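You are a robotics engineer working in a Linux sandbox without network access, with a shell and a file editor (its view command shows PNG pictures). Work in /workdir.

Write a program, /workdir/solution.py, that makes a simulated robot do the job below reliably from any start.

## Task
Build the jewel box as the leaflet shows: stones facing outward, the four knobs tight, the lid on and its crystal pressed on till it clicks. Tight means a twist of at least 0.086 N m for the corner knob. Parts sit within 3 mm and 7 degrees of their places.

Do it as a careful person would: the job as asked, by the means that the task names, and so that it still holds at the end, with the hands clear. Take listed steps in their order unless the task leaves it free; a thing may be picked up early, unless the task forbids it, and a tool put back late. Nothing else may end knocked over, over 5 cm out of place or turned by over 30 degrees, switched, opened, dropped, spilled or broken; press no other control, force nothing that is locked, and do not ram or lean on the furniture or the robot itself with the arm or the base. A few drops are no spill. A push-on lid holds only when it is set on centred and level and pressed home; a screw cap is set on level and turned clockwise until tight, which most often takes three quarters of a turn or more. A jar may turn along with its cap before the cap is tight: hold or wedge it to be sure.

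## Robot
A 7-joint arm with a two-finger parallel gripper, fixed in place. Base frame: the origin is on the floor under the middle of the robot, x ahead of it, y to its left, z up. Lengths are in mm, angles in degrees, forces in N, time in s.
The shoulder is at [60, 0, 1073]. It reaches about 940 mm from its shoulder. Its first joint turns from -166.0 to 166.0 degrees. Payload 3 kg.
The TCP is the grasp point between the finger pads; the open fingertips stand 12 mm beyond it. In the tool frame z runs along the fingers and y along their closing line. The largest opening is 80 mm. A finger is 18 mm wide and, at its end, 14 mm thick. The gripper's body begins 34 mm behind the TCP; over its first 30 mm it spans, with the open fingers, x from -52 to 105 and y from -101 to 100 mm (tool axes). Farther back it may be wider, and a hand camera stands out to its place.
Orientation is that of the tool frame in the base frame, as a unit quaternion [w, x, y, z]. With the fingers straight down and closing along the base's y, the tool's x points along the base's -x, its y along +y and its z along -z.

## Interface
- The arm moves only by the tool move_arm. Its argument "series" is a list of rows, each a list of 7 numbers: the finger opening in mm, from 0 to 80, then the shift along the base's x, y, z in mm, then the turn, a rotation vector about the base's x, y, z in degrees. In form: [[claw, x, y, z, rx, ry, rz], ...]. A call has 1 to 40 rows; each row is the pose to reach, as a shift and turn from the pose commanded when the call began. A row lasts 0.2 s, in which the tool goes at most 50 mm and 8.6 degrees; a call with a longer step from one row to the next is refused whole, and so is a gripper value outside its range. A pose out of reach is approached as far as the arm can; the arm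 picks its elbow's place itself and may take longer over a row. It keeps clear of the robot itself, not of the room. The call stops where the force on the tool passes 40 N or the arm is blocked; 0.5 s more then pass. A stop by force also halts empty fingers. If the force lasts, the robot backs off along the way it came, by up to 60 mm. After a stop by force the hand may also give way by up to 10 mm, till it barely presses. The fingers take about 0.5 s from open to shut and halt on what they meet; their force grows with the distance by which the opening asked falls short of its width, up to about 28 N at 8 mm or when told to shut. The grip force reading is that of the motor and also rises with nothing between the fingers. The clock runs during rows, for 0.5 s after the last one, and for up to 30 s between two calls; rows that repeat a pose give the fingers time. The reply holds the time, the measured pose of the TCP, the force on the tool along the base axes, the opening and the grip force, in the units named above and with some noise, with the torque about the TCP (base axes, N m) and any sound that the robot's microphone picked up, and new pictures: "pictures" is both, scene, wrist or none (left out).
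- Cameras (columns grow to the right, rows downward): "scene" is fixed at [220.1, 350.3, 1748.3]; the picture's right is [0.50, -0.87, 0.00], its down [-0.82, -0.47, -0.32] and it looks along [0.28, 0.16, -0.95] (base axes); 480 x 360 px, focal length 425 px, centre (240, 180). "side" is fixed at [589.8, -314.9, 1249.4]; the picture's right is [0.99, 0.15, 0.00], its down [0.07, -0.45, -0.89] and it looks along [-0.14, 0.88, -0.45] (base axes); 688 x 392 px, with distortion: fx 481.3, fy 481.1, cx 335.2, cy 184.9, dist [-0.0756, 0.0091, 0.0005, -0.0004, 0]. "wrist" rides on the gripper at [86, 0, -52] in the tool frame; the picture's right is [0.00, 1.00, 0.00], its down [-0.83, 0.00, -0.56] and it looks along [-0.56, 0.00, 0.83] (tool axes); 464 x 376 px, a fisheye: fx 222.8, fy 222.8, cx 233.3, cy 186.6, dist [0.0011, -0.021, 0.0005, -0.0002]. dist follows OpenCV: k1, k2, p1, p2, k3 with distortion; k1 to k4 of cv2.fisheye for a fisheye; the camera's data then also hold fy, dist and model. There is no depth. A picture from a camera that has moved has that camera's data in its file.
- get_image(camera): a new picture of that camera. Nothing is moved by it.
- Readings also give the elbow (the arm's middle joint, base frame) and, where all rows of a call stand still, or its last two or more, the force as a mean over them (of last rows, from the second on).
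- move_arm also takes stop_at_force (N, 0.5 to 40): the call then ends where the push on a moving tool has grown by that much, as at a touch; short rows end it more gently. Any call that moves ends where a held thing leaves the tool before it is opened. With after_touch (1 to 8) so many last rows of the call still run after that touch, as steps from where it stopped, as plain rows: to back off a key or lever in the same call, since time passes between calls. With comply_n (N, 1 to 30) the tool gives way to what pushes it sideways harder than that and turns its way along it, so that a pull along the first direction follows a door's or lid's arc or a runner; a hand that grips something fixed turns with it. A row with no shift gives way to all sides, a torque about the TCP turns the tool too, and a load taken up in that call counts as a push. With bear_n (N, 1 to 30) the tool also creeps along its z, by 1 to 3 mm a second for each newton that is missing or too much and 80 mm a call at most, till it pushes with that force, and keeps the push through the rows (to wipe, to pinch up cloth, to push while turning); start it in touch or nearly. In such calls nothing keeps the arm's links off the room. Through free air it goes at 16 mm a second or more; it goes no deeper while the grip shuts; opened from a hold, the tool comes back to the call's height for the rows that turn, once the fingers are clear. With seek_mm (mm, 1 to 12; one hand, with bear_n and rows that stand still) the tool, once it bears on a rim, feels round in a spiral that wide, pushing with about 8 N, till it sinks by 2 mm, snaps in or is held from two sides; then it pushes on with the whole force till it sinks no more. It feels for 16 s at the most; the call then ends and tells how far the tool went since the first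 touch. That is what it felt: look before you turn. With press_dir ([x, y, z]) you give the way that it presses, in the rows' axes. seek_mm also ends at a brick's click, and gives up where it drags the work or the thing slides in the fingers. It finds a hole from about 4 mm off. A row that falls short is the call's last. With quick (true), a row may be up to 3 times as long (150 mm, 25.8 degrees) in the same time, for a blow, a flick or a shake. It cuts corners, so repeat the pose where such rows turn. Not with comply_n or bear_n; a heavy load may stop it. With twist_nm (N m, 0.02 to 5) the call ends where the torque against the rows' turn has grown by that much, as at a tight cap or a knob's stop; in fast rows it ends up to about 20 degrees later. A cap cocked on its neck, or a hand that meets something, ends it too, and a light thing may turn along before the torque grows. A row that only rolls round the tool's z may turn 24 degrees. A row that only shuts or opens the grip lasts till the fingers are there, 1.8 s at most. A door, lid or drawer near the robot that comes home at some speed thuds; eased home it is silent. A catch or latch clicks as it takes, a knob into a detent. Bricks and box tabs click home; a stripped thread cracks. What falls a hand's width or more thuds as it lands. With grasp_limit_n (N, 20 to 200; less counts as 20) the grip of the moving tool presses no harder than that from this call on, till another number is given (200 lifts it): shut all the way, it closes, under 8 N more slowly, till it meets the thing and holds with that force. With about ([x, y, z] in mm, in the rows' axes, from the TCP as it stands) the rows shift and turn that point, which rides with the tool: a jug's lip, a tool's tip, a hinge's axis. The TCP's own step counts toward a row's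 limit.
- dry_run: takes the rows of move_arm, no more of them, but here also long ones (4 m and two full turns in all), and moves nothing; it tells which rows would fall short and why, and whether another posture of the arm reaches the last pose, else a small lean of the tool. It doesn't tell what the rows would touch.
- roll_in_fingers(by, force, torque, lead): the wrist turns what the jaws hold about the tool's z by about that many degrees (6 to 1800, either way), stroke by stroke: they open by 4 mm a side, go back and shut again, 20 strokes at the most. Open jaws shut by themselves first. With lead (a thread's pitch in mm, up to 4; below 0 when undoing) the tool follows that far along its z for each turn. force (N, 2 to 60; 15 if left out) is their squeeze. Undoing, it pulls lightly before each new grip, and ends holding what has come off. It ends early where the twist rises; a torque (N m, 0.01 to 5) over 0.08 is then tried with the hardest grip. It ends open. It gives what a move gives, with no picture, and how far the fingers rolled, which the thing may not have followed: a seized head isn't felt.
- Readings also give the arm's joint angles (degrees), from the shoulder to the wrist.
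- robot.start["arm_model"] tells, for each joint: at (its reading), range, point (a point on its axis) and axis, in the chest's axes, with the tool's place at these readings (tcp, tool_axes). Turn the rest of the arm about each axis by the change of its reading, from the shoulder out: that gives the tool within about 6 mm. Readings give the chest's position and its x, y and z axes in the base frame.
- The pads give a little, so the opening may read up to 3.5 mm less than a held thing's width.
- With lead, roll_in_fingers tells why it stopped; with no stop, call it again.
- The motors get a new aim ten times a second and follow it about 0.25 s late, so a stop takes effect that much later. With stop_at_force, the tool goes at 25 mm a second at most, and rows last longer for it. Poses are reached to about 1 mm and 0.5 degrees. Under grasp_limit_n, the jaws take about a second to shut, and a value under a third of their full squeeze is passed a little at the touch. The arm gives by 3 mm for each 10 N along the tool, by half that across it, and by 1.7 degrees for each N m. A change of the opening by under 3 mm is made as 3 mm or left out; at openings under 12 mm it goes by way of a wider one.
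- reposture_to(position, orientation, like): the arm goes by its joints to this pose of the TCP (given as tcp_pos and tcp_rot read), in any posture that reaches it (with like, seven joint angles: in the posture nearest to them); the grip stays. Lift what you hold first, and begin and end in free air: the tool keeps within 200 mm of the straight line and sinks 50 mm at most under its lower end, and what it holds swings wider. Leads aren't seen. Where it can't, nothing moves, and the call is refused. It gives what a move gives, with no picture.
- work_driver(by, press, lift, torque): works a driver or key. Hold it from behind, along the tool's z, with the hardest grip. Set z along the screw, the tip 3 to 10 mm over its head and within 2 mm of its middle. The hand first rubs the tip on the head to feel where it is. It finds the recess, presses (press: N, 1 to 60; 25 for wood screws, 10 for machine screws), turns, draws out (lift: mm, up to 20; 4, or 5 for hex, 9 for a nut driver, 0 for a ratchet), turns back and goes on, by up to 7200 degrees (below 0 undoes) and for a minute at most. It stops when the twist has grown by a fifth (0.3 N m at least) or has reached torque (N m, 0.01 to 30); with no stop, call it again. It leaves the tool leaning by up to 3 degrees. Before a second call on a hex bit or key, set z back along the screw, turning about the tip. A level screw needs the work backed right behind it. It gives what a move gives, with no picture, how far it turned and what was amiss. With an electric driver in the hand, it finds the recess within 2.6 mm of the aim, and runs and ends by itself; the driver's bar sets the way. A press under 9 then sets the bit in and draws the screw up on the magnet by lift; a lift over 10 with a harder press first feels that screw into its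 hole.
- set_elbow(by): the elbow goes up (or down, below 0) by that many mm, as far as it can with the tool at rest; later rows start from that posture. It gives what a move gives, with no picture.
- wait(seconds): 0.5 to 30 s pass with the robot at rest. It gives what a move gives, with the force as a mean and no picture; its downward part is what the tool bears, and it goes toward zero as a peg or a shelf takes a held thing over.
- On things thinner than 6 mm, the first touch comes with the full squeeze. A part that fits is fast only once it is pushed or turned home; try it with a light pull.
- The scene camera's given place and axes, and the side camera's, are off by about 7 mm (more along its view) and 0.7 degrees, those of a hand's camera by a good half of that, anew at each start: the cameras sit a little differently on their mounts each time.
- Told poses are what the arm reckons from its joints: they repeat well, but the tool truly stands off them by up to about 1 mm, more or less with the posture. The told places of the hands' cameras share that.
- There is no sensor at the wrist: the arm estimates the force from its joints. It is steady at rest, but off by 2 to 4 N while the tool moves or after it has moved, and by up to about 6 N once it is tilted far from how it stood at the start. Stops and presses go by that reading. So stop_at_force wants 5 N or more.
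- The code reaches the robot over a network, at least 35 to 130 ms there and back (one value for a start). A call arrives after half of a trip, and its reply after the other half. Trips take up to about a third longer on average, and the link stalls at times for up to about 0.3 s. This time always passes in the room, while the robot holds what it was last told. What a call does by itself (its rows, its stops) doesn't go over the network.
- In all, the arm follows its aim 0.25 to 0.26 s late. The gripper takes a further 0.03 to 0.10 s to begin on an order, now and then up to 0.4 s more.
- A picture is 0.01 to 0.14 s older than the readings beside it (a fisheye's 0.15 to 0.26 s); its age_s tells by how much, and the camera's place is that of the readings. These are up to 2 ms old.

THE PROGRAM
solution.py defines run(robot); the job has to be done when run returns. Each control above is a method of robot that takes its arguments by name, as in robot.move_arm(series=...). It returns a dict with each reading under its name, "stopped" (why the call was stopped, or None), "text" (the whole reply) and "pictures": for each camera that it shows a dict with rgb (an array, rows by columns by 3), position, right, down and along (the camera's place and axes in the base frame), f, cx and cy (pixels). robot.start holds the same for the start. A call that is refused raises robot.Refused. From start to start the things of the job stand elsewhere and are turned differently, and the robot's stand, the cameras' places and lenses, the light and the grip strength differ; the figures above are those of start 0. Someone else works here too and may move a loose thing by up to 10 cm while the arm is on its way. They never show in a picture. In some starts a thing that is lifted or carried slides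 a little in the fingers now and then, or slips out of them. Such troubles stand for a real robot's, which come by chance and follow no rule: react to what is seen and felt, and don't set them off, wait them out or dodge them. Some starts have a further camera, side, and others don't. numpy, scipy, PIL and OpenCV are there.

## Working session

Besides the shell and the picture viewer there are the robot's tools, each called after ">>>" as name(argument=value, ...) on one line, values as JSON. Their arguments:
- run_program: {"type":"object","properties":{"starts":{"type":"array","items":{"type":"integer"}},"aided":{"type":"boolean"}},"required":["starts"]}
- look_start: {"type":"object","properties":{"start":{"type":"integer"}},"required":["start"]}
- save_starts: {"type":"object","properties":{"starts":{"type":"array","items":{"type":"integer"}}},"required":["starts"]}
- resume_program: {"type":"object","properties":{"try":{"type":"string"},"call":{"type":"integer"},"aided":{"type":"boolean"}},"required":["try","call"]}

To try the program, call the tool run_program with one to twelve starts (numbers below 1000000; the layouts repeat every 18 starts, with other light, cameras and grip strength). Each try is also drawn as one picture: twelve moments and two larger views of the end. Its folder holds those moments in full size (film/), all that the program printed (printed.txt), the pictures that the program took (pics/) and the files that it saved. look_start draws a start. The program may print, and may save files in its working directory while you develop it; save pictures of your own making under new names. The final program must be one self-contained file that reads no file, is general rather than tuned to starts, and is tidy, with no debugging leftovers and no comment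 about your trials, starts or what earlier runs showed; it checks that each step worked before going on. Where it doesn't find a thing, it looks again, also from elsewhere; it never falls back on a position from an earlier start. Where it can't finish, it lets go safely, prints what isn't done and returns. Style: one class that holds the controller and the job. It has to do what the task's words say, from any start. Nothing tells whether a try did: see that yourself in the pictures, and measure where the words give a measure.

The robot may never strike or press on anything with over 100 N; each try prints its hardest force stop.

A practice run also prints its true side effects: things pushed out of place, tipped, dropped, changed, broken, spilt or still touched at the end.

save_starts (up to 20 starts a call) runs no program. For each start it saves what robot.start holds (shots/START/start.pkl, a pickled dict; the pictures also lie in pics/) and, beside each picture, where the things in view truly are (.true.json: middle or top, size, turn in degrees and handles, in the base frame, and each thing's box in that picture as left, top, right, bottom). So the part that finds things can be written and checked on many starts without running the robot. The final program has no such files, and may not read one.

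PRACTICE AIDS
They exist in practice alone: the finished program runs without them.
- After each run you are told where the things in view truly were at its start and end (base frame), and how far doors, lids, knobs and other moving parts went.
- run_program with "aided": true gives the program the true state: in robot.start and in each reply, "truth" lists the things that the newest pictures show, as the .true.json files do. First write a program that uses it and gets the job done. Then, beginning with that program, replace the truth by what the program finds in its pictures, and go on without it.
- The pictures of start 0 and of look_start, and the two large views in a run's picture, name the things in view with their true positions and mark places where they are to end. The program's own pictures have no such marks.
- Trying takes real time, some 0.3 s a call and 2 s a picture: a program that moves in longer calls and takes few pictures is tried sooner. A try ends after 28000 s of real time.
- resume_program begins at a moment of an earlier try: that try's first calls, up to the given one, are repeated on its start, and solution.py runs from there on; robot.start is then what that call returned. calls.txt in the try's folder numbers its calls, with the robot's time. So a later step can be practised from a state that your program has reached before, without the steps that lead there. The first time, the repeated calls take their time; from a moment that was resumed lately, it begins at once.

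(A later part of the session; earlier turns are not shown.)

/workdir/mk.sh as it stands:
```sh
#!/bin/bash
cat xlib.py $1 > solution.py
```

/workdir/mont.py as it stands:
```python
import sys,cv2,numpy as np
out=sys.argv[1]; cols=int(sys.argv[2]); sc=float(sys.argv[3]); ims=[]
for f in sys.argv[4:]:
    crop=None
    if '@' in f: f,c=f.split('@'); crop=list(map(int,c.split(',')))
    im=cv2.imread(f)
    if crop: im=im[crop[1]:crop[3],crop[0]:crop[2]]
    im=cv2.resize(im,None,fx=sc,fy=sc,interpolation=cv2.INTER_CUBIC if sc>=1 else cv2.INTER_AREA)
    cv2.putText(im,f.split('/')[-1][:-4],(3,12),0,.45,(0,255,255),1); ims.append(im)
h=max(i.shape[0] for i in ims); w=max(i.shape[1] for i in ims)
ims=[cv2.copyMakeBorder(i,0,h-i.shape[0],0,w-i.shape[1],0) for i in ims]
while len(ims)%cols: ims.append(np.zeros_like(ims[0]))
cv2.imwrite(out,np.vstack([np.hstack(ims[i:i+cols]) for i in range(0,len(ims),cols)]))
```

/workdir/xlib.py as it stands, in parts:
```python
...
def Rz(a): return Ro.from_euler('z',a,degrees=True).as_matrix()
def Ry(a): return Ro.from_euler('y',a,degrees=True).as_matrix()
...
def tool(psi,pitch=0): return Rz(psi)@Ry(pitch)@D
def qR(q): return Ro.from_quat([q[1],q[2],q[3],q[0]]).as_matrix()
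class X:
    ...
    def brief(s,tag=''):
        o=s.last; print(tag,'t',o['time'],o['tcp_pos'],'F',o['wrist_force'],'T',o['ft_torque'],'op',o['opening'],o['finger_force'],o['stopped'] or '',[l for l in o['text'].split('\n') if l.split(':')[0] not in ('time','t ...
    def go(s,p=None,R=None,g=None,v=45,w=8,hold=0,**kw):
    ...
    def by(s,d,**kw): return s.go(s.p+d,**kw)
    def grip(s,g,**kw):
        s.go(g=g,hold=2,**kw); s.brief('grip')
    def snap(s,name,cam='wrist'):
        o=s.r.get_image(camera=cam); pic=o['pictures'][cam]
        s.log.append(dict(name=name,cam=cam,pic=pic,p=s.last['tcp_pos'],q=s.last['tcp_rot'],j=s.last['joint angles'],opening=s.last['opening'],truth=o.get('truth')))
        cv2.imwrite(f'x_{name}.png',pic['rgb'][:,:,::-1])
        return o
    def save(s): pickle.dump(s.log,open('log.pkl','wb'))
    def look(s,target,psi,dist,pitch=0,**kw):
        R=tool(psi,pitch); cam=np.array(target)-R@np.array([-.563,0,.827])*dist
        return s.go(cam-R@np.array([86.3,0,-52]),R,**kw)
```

View /workdir/v/a.png

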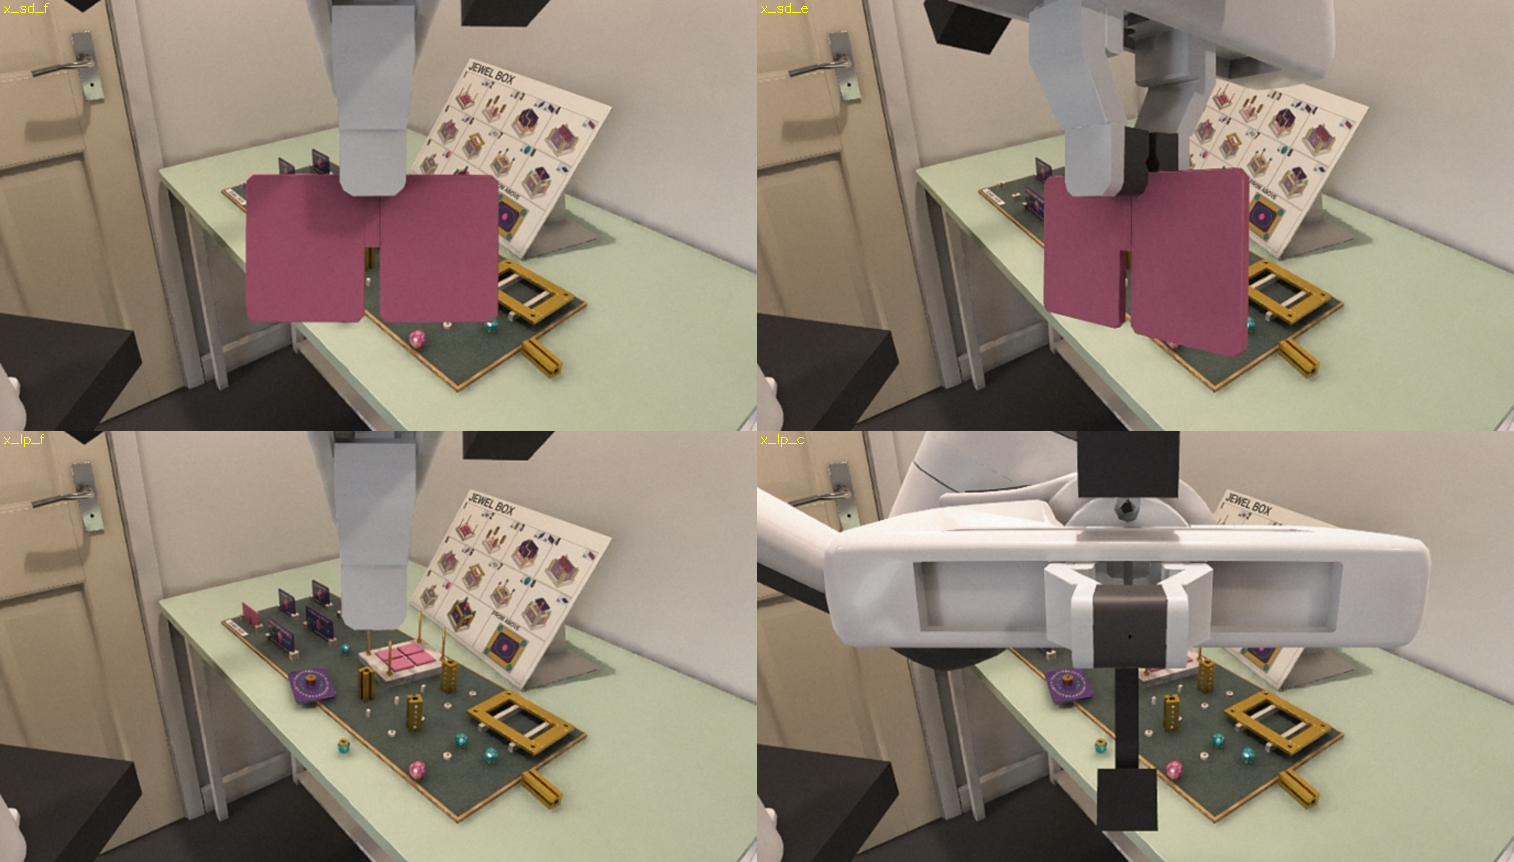

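View /workdir/v/b.png

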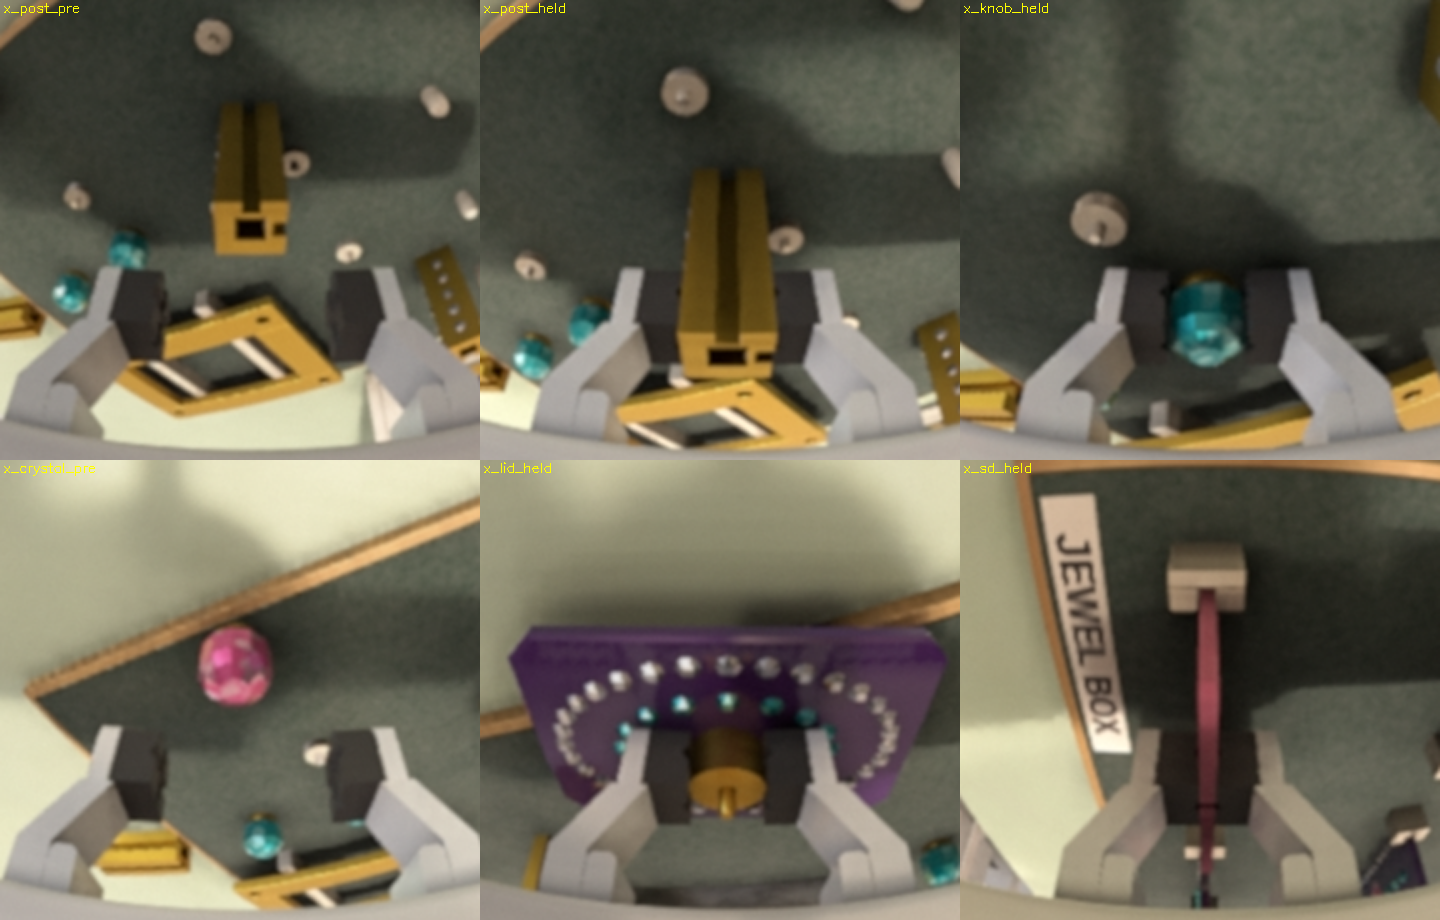

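```bash
cd /workdir
cat > e3.py <<'E'
def run(robot):
    x=X(robot); sd=robot.start['pictures']['side']
    C=np.array(sd['position']); al=np.array(sd['along']); dn=np.array(sd['down']); rt=np.array(sd['right'])
    R0=np.column_stack([al,np.cross(dn,al),dn])
    b=np.array([531,544,748.])
    x.go([500,510,900],tool(45),g=80); x.brief('a')
    for k in range(3): x.go(hold=0); x.brief('still')
    for k in range(4): x.go([500,510,900],tool(45)); x.brief('corr')
    for k in range(6): x.go(x.p+[.2,0,0]); x.brief('step')
    for psi in [45,-15,45,105,165,225]:
        x.go([531,544,865],tool(psi),hold=1); x.snap('cal%d_%d'%(psi,len(x.log))); x.brief(str(psi))
    x.go([531,544,865],tool(135)); 
    for psi,pit,p in [(135,25,[500,570,865]),(135,-20,[531,544,880]),(45,-25,[531,544,880]),(45,0,[480,490,870])]:
        x.go(p,tool(psi,pit),hold=1); x.snap('calp%d_%d'%(psi,pit))
    x.go([560,460,900],tool(46),hold=1); x.snap('mid')
    for psi in [-30,46,136,200]:
        x.go([705,370,830],tool(psi),hold=1); x.snap('frame%d'%psi)
    x.go([600,300,900],tool(100))
    for i,(p,psi) in enumerate([([600,300,900],46),([560,330,860],136),([430,480,950],46),([300,620,930],46),([300,620,880],136),([500,600,900],70)]):
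        x.go(p,tool(psi),hold=1); x.snap('sv%d'%i)
    x.go([450,480,900],tool(35))
    # rod close-up
    rod=b+Rz(-145)@np.array([56,41,0.])
    x.go([rod[0]+20,rod[1]+40,900],tool(35)); x.look(rod+[0,0,30],35,150,pitch=0,hold=1); x.snap('rod'); x.brief()
    x.go([500,450,950],tool(35))
    def show(name,off,lst):
        x.go([x.p[0],x.p[1],900]); x.go([560,20,1080],tool(0)); x.go([560,20,1080],tool(-60))
        for tag,R,d in lst:
            x.go(C+al*d-R@np.array([0,0,off]),R,hold=1); x.snap(name+tag,'side'); x.brief(name+tag)
        x.go([560,20,1080],tool(-60)); x.go([560,20,1080],tool(0))
    show('hand',-60,[('_p',R0@Rz(-90),330),('_q',R0,330)])
    for name,c,psi,z,off,lst in [('lid',[373,446],26,772,10,[('_a',R0,130),('_c',R0@Ry(-60),140),('_f',R0@Rz(-90),150)]),('lp',[282,572],136,794,15,[('_a',R0,130),('_f',R0@Rz(-90),150)]),('frame',[697.5,348.5],136,771,10,[('_a',R0,170),('_c',R0@Ry(-70),190)])]:
      for tries in range(2):
        x.go([c[0],c[1],900],tool(psi),g=40); x.go([c[0],c[1],z+40],tool(psi),hold=1); x.snap(name+'_pre'); x.go([c[0],c[1],z],tool(psi),v=10); x.grip(0); x.snap(name+'_held')
        P=x.p.copy(); x.by([0,0,30],v=10); x.by([0,0,80]);x.brief('lift'); x.snap(name+'_up')
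        if x.last['opening']<1: continue
        x.go([c[0],c[1],900],tool(60))
        show(name,off,lst)
        x.go([c[0],c[1],900],tool(60)); x.go([c[0],c[1],900],tool(psi)); x.go([c[0],c[1],z+30],tool(psi)); x.snap(name+'_back'); x.go(P+[0,0,.5],tool(psi),v=5,stop_at_force=8); x.grip(40); x.by([0,0,100])
        break
    x.save()
E
./mk.sh e3.py
```

```text
(no output)
```

>>> run_program(starts=[0])

```text
start 0: the program ran to its end; ended at 218 s after 152 calls; force stops 0; side effects: none; picture: runs/005_start0/film.png
truly, at the start (base frame, mm): marble base middle [531.0, 544.0, 791.0], turned -145.0 degrees; corner post middle [613.0, 471.0, 776.0], turned 47.0 degrees; corner post middle [562.0, 353.0, 776.0], turned 106.0 degrees; corner post middle [476.0, 423.0, 776.0], turned -133.0 degrees; corner post middle [742.0, 240.0, 750.0], turned 171.0 degrees; long panel middle [282.0, 572.0, 776.0], turned -44.0 degrees; short panel middle [248.0, 731.0, 776.0], turned -44.0 degrees; long panel middle [345.0, 637.0, 776.0], turned -44.0 degrees; short panel middle [311.0, 796.0, 776.0], turned -44.0 degrees; long divider middle [408.0, 701.0, 770.0], turned -44.0 degrees; short divider middle [186.0, 667.0, 770.0], turned -44.0 degrees; jewel box lid middle [373.0, 446.0, 762.0], turned -64.0 degrees; top frame middle [726.0, 378.0, 763.0], turned -44.0 degrees; corner knob middle [634.0, 318.0, 758.0], turned 12.0 degrees; corner knob middle [677.0, 291.0, 758.0], turned -36.0 degrees; corner knob middle [462.0, 290.0, 750.0], turned 106.0 degrees
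truly, at the end (base frame, mm): marble base middle [531.0, 544.0, 791.0], turned -145.0 degrees; corner post middle [613.0, 471.0, 776.0], turned 47.0 degrees; corner post middle [562.0, 353.0, 776.0], turned 106.0 degrees; corner post middle [476.0, 423.0, 776.0], turned -133.0 degrees; corner post middle [742.0, 240.0, 750.0], turned 171.0 degrees; long panel middle [282.0, 572.0, 776.0], turned -44.0 degrees; short panel middle [248.0, 731.0, 776.0], turned -44.0 degrees; long panel middle [345.0, 637.0, 776.0], turned -44.0 degrees; short panel middle [311.0, 795.0, 776.0], turned -44.0 degrees; long divider middle [408.0, 701.0, 770.0], turned -44.0 degrees; short divider middle [186.0, 667.0, 770.0], turned -44.0 degrees; jewel box lid middle [373.0, 445.0, 762.0], turned -61.0 degrees; top frame middle [726.0, 377.0, 763.0], turned -44.0 degrees; corner knob middle [634.0, 318.0, 758.0], turned 12.0 degrees; corner knob middle [677.0, 291.0, 758.0], turned -36.0 degrees; corner knob middle [462.0, 290.0, 750.0], turned 106.0 degrees
T [-0.24, 0.21, -0.47] op 17.0 27.5  
lid_f t 118.7 [568.9, -178.1, 1190.4] F [-1.3, 1.0, -0.5] T [-0.11, -0.13, -0.3] op 17.0 28.2  
  ! t 131.4 [372.7, 444.6, 774.5] F [0.3, -0.3, 1.8] T [0.07, -0.02, -0.15] op 17.0 28.3 stopped in row 6: the force on the tool changed by as much as was asked; the commanded pose now lies on the row's line, as far along as the tool got ["stopped in row 6: the force on the tool changed by as much as was asked; the commanded pose now lies on the row's line, as far along as the tool got"]
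grip t 132.7 [372.7, 444.7, 774.5] F [0.2, -0.2, 2.3] T [0.06, -0.02, -0.15] op 40.0 0.2  ['mean force: [0.12, -0.1, 2.12]']
grip t 141.3 [282.4, 572.4, 793.5] F [2.2, 3.7, 1.6] T [0.09, 0.02, -0.19] op 4.0 28.3  ['mean force: [1.57, 3.07, 1.48]']
lift t 143.5 [282.1, 571.7, 903.7] F [-0.8, 0.9, -1.5] T [-0.11, -0.05, -0.15] op 4.0 28.2  
lp_a t 156.0 [571.2, -194.8, 1204.4] F [0.2, 1.7, 0.7] T [-0.35, 0.1, -0.34] op 4.0 27.6  
lp_f t 159.2 [567.7, -175.9, 1193.7] F [-1.2, -0.5, 0.7] T [-0.14, 0.07, -0.14] op 4.0 28.2  
  ! t 174.3 [281.4, 572.2, 807.3] F [-2.0, 0.0, 3.1] T [-0.01, -0.16, -0.07] op 4.0 28.0 stopped in row 6: the force on the tool changed by as much as was asked; the commanded pose now lies on the row's line, as far along as the tool got ["stopped in row 6: the force on the tool changed by as much as was asked; the commanded pose now lies on the row's line, as far along as the tool got"]
grip t 175.7 [281.4, 572.2, 807.3] F [-2.2, 0.7, 2.4] T [-0.03, -0.2, -0.08] op 40.0 0.0  ['mean force: [-2.12, 0.58, 2.45]']
grip t 183.9 [697.7, 348.2, 770.5] F [-1.0, 0.5, 2.4] T [0.03, -0.03, -0.05] op 19.5 28.0  ['mean force: [-0.87, 0.13, 2.46]']
lift t 186.0 [696.9, 348.6, 880.5] F [-0.6, -0.8, -0.6] T [-0.07, -0.03, -0.22] op 19.5 27.8  
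frame_a t 196.6 [565.4, -160.7, 1181.1] F [-1.4, 1.6, -0.6] T [-0.28, 0.01, -0.08] op 19.5 27.6  
frame_c t 200.0 [562.5, -137.8, 1162.3] F [1.1, 0.8, -2.4] T [-0.24, 0.27, -0.44] op 19.5 28.2  
  ! t 215.3 [698.1, 347.8, 777.0] F [-0.4, -0.4, 2.6] T [0.1, 0.1, -0.14] op 19.5 27.4 stopped in row 7: the force on the tool changed by as much as was asked; the commanded pose now lies on the row's line, as far along as the tool got ["stopped in row 7: the force on the tool changed by as much as was asked; the commanded pose now lies on the row's line, as far along as the tool got"]
grip t 216.7 [698.1, 347.8, 777.0] F [-0.4, 0.3, 2.0] T [-0.01, 0.07, -0.14] op 40.5 0.0  ['mean force: [-0.11, 0.28, 2.16]']
```

```bash
cd /workdir/runs/005_start0; cut -c1-150 printed.txt | head -36; python3 ../../mont.py ../../v/a.png 3 0.78 x_hand_p.png x_lid_a.png x_lid_c.png x_lp_f.png x_lp_a.png x_frame_c.png x_frame_a.png x_lid_f.png x_hand_q.png; ls x_*
```

```text
a t 2.4 [500.7, 509.9, 900.3] F [-0.6, -0.5, 0.9] T [0.06, -0.08, -0.08] op 80.0 0.0  
still t 3.1 [500.0, 509.6, 899.7] F [0.0, 0.4, 0.9] T [-0.03, -0.12, -0.08] op 80.0 0.0  ['mean force: [-0.11, 0.26, 0.83]']
still t 3.9 [500.0, 509.7, 899.8] F [0.0, 0.4, 0.9] T [-0.03, -0.1, -0.08] op 80.0 0.0  ['mean force: [0.01, 0.28, 0.83]']
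still t 4.6 [500.0, 509.7, 899.8] F [0.0, 0.2, 0.7] T [-0.01, -0.09, -0.1] op 80.0 0.1  ['mean force: [0.01, 0.26, 0.85]']
corr t 5.4 [500.0, 509.7, 899.8] F [0.1, 0.2, 0.7] T [0.0, -0.07, -0.08] op 80.0 0.0  
corr t 6.1 [499.5, 510.5, 900.1] F [0.1, 0.4, 1.3] T [0.0, -0.1, -0.08] op 80.0 0.1  
corr t 6.9 [500.9, 510.3, 900.1] F [-0.6, 0.1, 0.9] T [0.11, -0.2, -0.1] op 80.0 0.2  
corr t 7.6 [500.0, 509.6, 899.9] F [0.3, 0.7, 0.4] T [-0.02, -0.03, -0.13] op 80.0 0.1  
step t 8.4 [500.0, 509.6, 899.9] F [0.3, 0.7, 0.3] T [-0.01, -0.04, -0.11] op 80.0 0.0  
step t 9.1 [500.0, 509.6, 899.9] F [0.4, 0.6, 0.3] T [0.01, -0.03, -0.12] op 80.0 0.1  
step t 9.9 [500.0, 509.6, 899.9] F [0.1, 0.8, 0.4] T [-0.01, -0.07, -0.13] op 80.0 0.0  
step t 10.6 [500.0, 509.6, 899.9] F [0.3, 0.5, 0.3] T [-0.01, -0.04, -0.11] op 80.0 0.0  
step t 11.4 [500.0, 509.6, 899.9] F [0.4, 0.6, 0.4] T [-0.01, -0.02, -0.13] op 80.0 0.1  
step t 12.1 [501.0, 510.4, 900.0] F [-0.2, 1.1, 0.5] T [-0.1, -0.03, -0.06] op 80.0 0.1  
45 t 13.3 [530.8, 543.4, 865.1] F [-0.5, 1.9, -0.3] T [-0.23, -0.24, -0.19] op 80.0 0.1  
-15 t 15.7 [531.0, 544.0, 865.1] F [0.0, 1.7, 0.0] T [-0.11, 0.06, -0.28] op 80.0 0.1  
45 t 18.1 [531.5, 544.0, 865.4] F [-1.3, 1.1, 0.1] T [-0.15, -0.09, -0.25] op 80.0 0.1  
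105 t 20.5 [531.2, 543.4, 863.9] F [-0.2, 0.6, 1.9] T [0.03, 0.08, -0.17] op 80.0 0.0  
165 t 22.9 [530.9, 544.7, 865.8] F [1.4, -1.0, 1.2] T [0.07, 0.29, -0.14] op 80.0 0.0  
225 t 25.4 [530.6, 543.9, 864.5] F [-0.3, 0.9, 1.3] T [-0.06, -0.12, -0.21] op 80.0 0.0  
 t 73.0 [510.2, 479.0, 850.8] F [-1.3, 1.9, -0.2] T [-0.16, -0.06, -0.19] op 80.0 0.0  
hand_p t 84.3 [548.6, -51.3, 1045.2] F [1.0, -0.1, 3.0] T [0.01, 0.25, -0.15] op 80.0 0.0  
hand_q t 87.6 [548.7, -50.7, 1047.2] F [-0.4, 0.0, -0.2] T [-0.21, 0.02, -0.2] op 80.0 0.1  
grip t 98.5 [372.7, 445.4, 771.8] F [-0.1, 0.7, 1.2] T [0.0, 0.1, -0.31] op 17.0 27.7  ['mean force: [-0.1, 0.76, 1.26]']
lift t 100.6 [372.5, 445.8, 881.7] F [-1.9, 0.6, -1.8] T [0.03, -0.09, -0.19] op 17.0 27.9  
lid_a t 110.2 [571.3, -195.8, 1199.4] F [-0.8, 1.7, -0.1] T [-0.31, 0.0, -0.11] op 17.0 27.6  
lid_c t 115.1 [569.1, -181.9, 1186.4] F [0.7, 0.9, -0.5] T [-0.24, 0.21, -0.47] op 17.0 27.5  
lid_f t 118.7 [568.9, -178.1, 1190.4] F [-1.3, 1.0, -0.5] T [-0.11, -0.13, -0.3] op 17.0 28.2  
  ! t 131.4 [372.7, 444.6, 774.5] F [0.3, -0.3, 1.8] T [0.07, -0.02, -0.15] op 17.0 28.3 stopped in row 6: the force on the tool changed by as much as
grip t 132.7 [372.7, 444.7, 774.5] F [0.2, -0.2, 2.3] T [0.06, -0.02, -0.15] op 40.0 0.2  ['mean force: [0.12, -0.1, 2.12]']
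grip t 141.3 [282.4, 572.4, 793.5] F [2.2, 3.7, 1.6] T [0.09, 0.02, -0.19] op 4.0 28.3  ['mean force: [1.57, 3.07, 1.48]']
lift t 143.5 [282.1, 571.7, 903.7] F [-0.8, 0.9, -1.5] T [-0.11, -0.05, -0.15] op 4.0 28.2  
lp_a t 156.0 [571.2, -194.8, 1204.4] F [0.2, 1.7, 0.7] T [-0.35, 0.1, -0.34] op 4.0 27.6  
lp_f t 159.2 [567.7, -175.9, 1193.7] F [-1.2, -0.5, 0.7] T [-0.14, 0.07, -0.14] op 4.0 28.2  
  ! t 174.3 [281.4, 572.2, 807.3] F [-2.0, 0.0, 3.1] T [-0.01, -0.16, -0.07] op 4.0 28.0 stopped in row 6: the force on the tool changed by as much as
grip t 175.7 [281.4, 572.2, 807.3] F [-2.2, 0.7, 2.4] T [-0.03, -0.2, -0.08] op 40.0 0.0  ['mean force: [-2.12, 0.58, 2.45]']
x_cal-15_1.png
x_cal105_3.png
x_cal165_4.png
x_cal225_5.png
x_cal45_0.png
x_cal45_2.png
x_calp135_-20.png
x_calp135_25.png
x_calp45_-25.png
x_calp45_0.png
x_frame-30.png
x_frame136.png
x_frame200.png
x_frame46.png
x_frame_a.png
x_frame_back.png
x_frame_c.png
x_frame_held.png
x_frame_pre.png
x_frame_up.png
x_hand_p.png
x_hand_q.png
x_lid_a.png
x_lid_back.png
x_lid_c.png
x_lid_f.png
x_lid_held.png
x_lid_pre.png
x_lid_up.png
x_lp_a.png
x_lp_back.png
x_lp_f.png
x_lp_held.png
x_lp_pre.png
x_lp_up.png
x_mid.png
x_rod.png
x_sv0.png
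x_sv1.png
x_sv2.png
x_sv3.png
x_sv4.png
x_sv5.png
```

View /workdir/v/a.png

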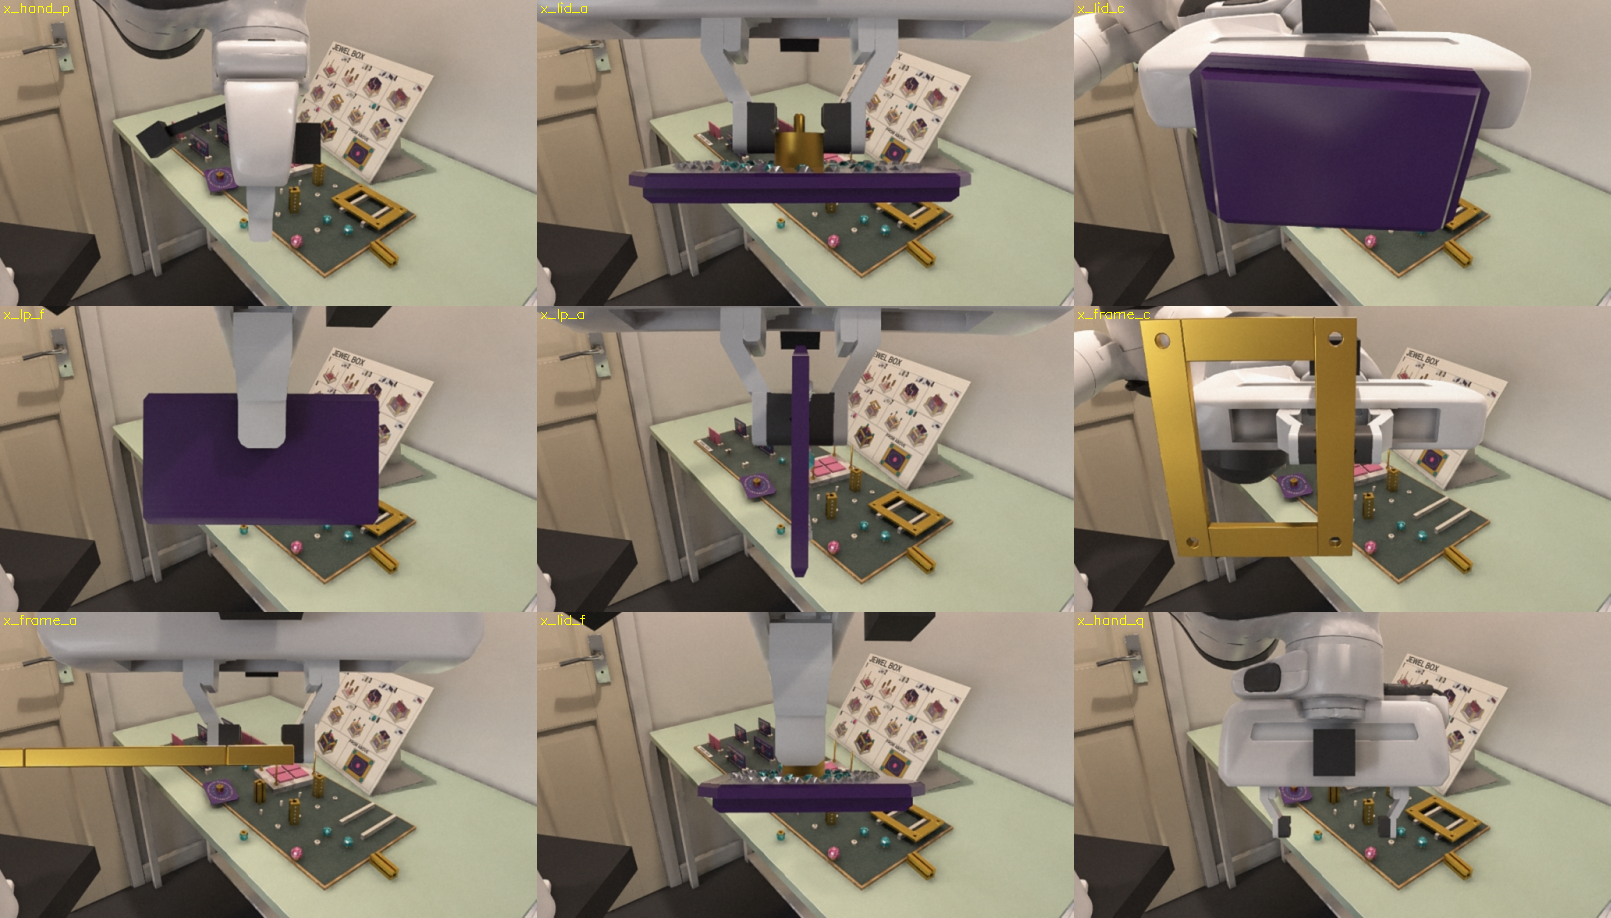

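```bash
cd /workdir/runs/005_start0; python3 ../../mont.py ../../v/a.png 3 4 x_lp_a.png@280,270,410,370 x_lp_f.png@170,210,300,310 x_lid_a.png@100,170,230,270 x_lid_a.png@275,125,405,225 x_frame_c.png@260,0,390,100 x_frame_c.png@260,240,390,340; python3 ../../mont.py ../../v/b.png 3 1.15 x_rod.png x_cal105_3.png x_calp135_25.png x_lp_up.png x_frame_up.png x_sv2.png
```

```text
(no output)
```

View /workdir/v/a.png

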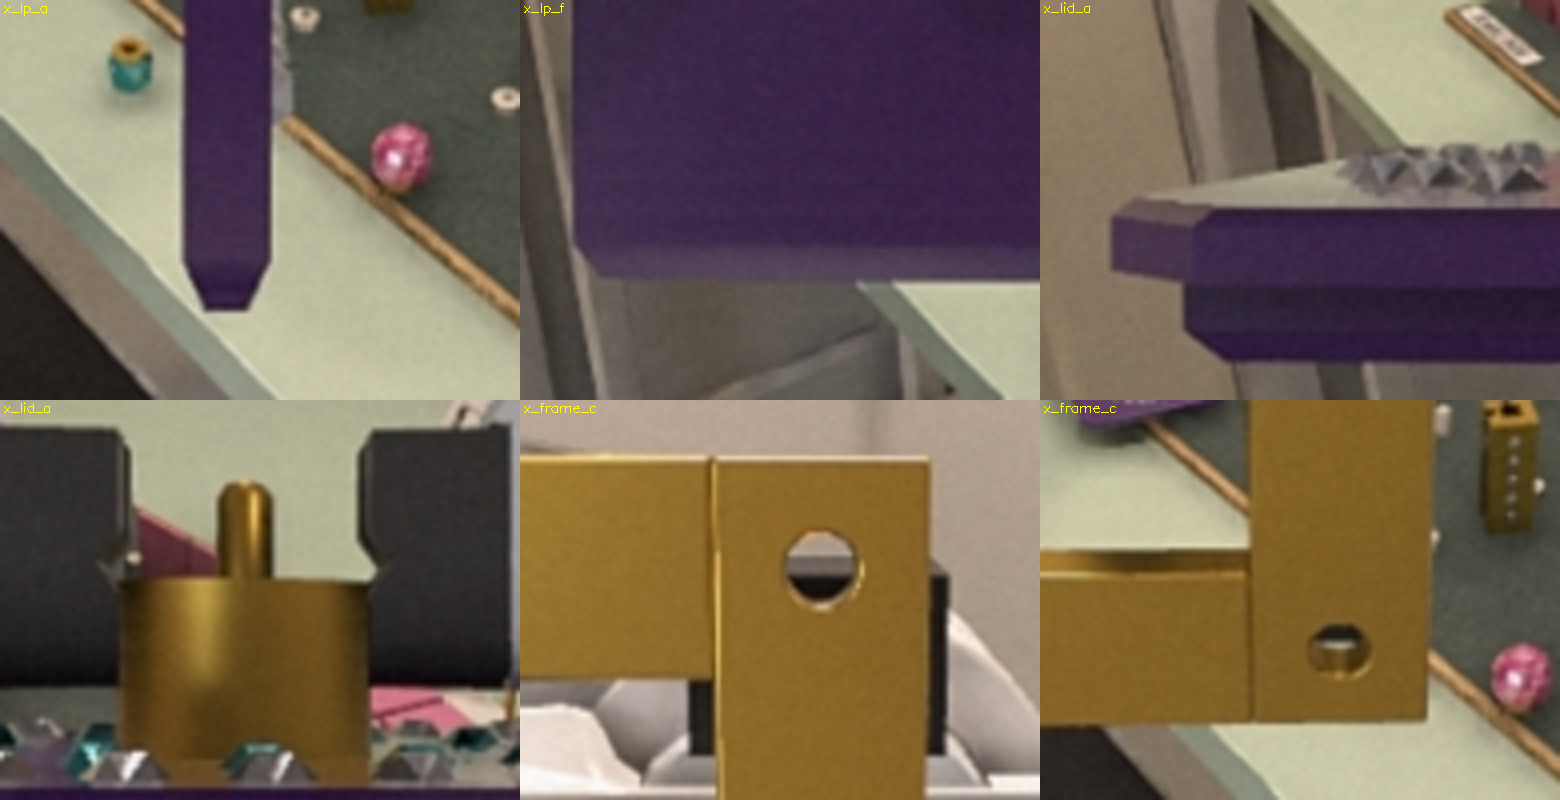

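View /workdir/v/b.png

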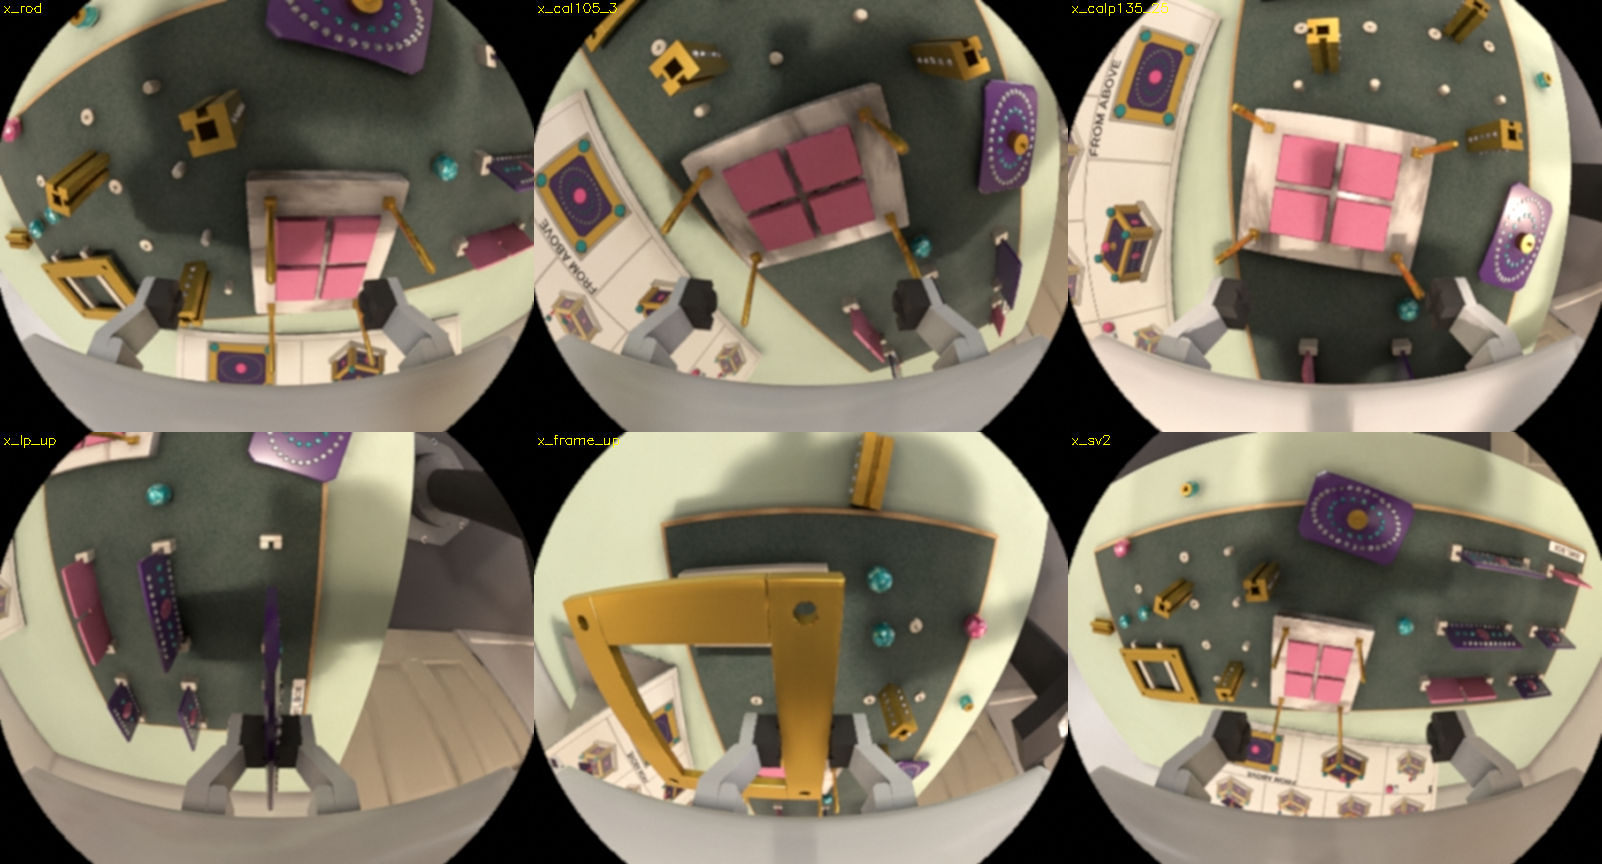

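```bash
cd /workdir
cat > e4.py <<'E'
def run(robot):
    x=X(robot); rng=np.random.default_rng(0)
    x.go([480,480,950],tool(45)); x.go(hold=2); c=np.array([480,480,950.])
    def mv(d,n=1,hold=0,tag='',**kw):
        nonlocal c
        d=np.array(d,float); rows=[[80,*map(float,d*k/n),0,0,0] for k in range(1,n+1)]; rows+=[rows[-1]]*hold
        o=robot.move_arm(series=rows,**kw); c=c+d
        R=qR(o['tcp_rot']); print(tag,d.round(1),'err',(np.array(o['tcp_pos'])-c).round(1),'rot',Ro.from_matrix(R@tool(45).T).as_rotvec(degrees=True).round(1),'F',o['wrist_force'],o['time'])
    for k in range(12): mv([.2,0,0],tag='s')
    for k in range(6): mv([0,.5,0],tag='s')
    for k in range(6): mv([0,-.5,0],hold=3,tag='sh')
    for k in range(6):
        mv([*rng.uniform(-15,15,2),15],tag='up'); mv([0,0,-15],n=5,tag='  dn'); mv([0,0,0],tag='    still')
        o=robot.wait(seconds=2); print('    wait',(np.array(o['tcp_pos'])-c).round(1))
    for k in range(8): mv([0,0,-1],tag='z')
    for k in range(4): mv([0,0,-6],n=3,tag='zf',stop_at_force=6)
    for k in range(4): mv([0,0,-6],n=3,tag='zc',comply_n=5)
E
./mk.sh e4.py
```

```text
(no output)
```

>>> run_program(starts=[1])

```text
start 1: the program ran to its end; ended at 78 s after 66 calls; force stops 0; side effects: none; picture: runs/006_start1/film.png
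truly, at the start (base frame, mm): marble base middle [429.0, 350.0, 791.0], turned -42.0 degrees; corner post middle [555.0, 250.0, 776.0], turned 107.0 degrees; corner post middle [600.0, 29.0, 776.0], turned 48.0 degrees; corner post middle [404.0, 95.0, 776.0], turned -161.0 degrees; corner post middle [497.0, 89.0, 776.0], turned 95.0 degrees; long panel middle [193.0, 335.0, 776.0], turned -42.0 degrees; short panel middle [153.0, 493.0, 776.0], turned -42.0 degrees; long panel middle [253.0, 402.0, 776.0], turned -42.0 degrees; short panel middle [214.0, 559.0, 776.0], turned -42.0 degrees; long divider middle [314.0, 468.0, 770.0], turned -42.0 degrees; short divider middle [93.0, 426.0, 770.0], turned -42.0 degrees; jewel box lid middle [307.0, 264.0, 762.0], turned -57.0 degrees; top frame middle [642.0, 157.0, 763.0], turned -42.0 degrees; corner knob middle [383.0, 215.0, 758.0], turned -130.0 degrees; corner knob middle [566.0, 326.0, 758.0], turned -104.0 degrees; corner knob middle [561.0, -9.0, 758.0], turned 170.0 degrees
truly, at the end (base frame, mm): marble base middle [429.0, 350.0, 791.0], turned -42.0 degrees; corner post middle [555.0, 250.0, 776.0], turned 107.0 degrees; corner post middle [600.0, 29.0, 776.0], turned 48.0 degrees; corner post middle [404.0, 95.0, 776.0], turned -161.0 degrees; corner post middle [497.0, 89.0, 776.0], turned 95.0 degrees; long panel middle [193.0, 335.0, 776.0], turned -42.0 degrees; short panel middle [153.0, 493.0, 776.0], turned -42.0 degrees; long panel middle [253.0, 402.0, 776.0], turned -42.0 degrees; short panel middle [214.0, 559.0, 776.0], turned -42.0 degrees; long divider middle [314.0, 468.0, 770.0], turned -42.0 degrees; short divider middle [93.0, 426.0, 770.0], turned -42.0 degrees; jewel box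 lid middle [307.0, 264.0, 762.0], turned -57.0 degrees; top frame middle [642.0, 157.0, 763.0], turned -42.0 degrees; corner knob middle [383.0, 215.0, 758.0], turned -130.0 degrees; corner knob middle [566.0, 326.0, 758.0], turned -104.0 degrees; corner knob middle [561.0, -9.0, 758.0], turned 170.0 degrees
2.4 15. ] err [ 0.2 -0.1  0.5] rot [ 0.   0.  -0.1] F [-0.6, -0.3, -1.2] 39.4
  dn [  0.   0. -15.] err [-0.1 -0.3  0. ] rot [ 0.   0.  -0.1] F [-0.1, -0.1, -0.5] 41.0
    still [0. 0. 0.] err [-0.  -0.2  0.3] rot [ 0.  -0.1 -0.1] F [-0.2, -0.1, -0.5] 41.8
    wait [-0.  -0.2  0.3]
up [ 3.2  6.9 15. ] err [-0.1 -0.4 -0.2] rot [ 0.   0.  -0.1] F [-1.5, 0.2, -1.6] 45.1
  dn [  0.   0. -15.] err [-0.   0.4  0. ] rot [ 0.   0.  -0.1] F [-0.7, 0.1, -0.9] 46.8
    still [0. 0. 0.] err [-0.1  0.4  0.3] rot [ 0.  -0.1 -0.1] F [-0.7, 0.1, -0.9] 47.5
    wait [-0.1  0.4  0.2]
up [ 1.3 13.1 15. ] err [-0.1  0.3 -0.3] rot [ 0.   0.  -0.1] F [-0.8, -0.6, -1.3] 50.9
  dn [  0.   0. -15.] err [-0.5 -0.4 -0.1] rot [ 0.   0.  -0.1] F [-0.6, -0.4, -0.5] 52.5
    still [0. 0. 0.] err [-0.4 -0.4  0.1] rot [ 0.  -0.1 -0.1] F [-0.5, -0.3, -0.6] 53.3
    wait [-0.5 -0.4  0. ]
up [  9.5 -14.9  15. ] err [-0.6 -0.2 -0.3] rot [ 0.1  0.  -0.1] F [-1.5, 0.4, -1.6] 56.7
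  dn [  0.   0. -15.] err [-0.3 -0.3  0. ] rot [ 0.   0.  -0.1] F [-1.4, -0.6, -0.3] 58.3
    still [0. 0. 0.] err [-0.2 -0.2  0.3] rot [ 0.  -0.1 -0.1] F [-1.3, -0.6, -0.3] 59.1
    wait [-0.2 -0.2  0.2]
z [ 0.  0. -1.] err [-0.4 -0.5  0.2] rot [ 0.  -0.1 -0.1] F [-1.2, -0.6, -0.3] 62.5
z [ 0.  0. -1.] err [-0.3 -0.6  0.1] rot [ 0.  -0.1 -0.1] F [-0.9, -0.3, -0.1] 63.3
z [ 0.  0. -1.] err [-0.4 -0.6  0.1] rot [ 0.  -0.1 -0.1] F [-1.0, 0.2, -0.4] 64.1
z [ 0.  0. -1.] err [-0.4 -0.5  0.4] rot [ 0.  -0.1 -0.1] F [-1.1, 0.1, -0.5] 64.9
z [ 0.  0. -1.] err [-0.5 -0.6  0.1] rot [ 0.  -0.1 -0.1] F [-1.4, 0.2, -0.6] 65.7
z [ 0.  0. -1.] err [-0.5 -0.5  0. ] rot [ 0.  -0.1 -0.1] F [-1.5, 0.3, -0.9] 66.5
z [ 0.  0. -1.] err [-0.4 -0.5 -0.1] rot [ 0.  -0.1 -0.1] F [-1.4, 0.1, -0.9] 67.3
z [ 0.  0. -1.] err [-0.3 -0.7 -0.2] rot [ 0.  -0.1 -0.1] F [-1.4, 0.3, -0.7] 68.1
zf [ 0.  0. -6.] err [-0.5 -0.7  0.1] rot [ 0.   0.  -0.1] F [-1.1, 0.5, -1.1] 69.3
zf [ 0.  0. -6.] err [-0.2 -0.3  0. ] rot [ 0.  -0.1 -0.1] F [-0.7, -0.3, -1.2] 70.5
zf [ 0.  0. -6.] err [-0.1 -0.2  0.3] rot [ 0.  -0.1 -0.1] F [-0.2, -0.1, -1.9] 71.7
zf [ 0.  0. -6.] err [-0.2 -0.2 -0.1] rot [ 0.   0.  -0.1] F [-0.1, 0.2, -1.7] 72.9
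zc [ 0.  0. -6.] err [-0.1 -0.2  0.3] rot [ 0.  -0.1 -0.1] F [-0.3, 0.9, -1.6] 74.0
zc [ 0.  0. -6.] err [-0.   0.1  0.6] rot [ 0.  -0.1 -0.1] F [0.0, 0.4, -0.3] 75.2
zc [ 0.  0. -6.] err [ 0.1 -0.3 -0.1] rot [ 0.   0.  -0.1] F [-0.4, 1.2, -1.0] 76.4
zc [ 0.  0. -6.] err [ 0.3 -0.2  0.5] rot [ 0.  -0.1 -0.1] F [-0.2, 1.2, -0.5] 77.6
```

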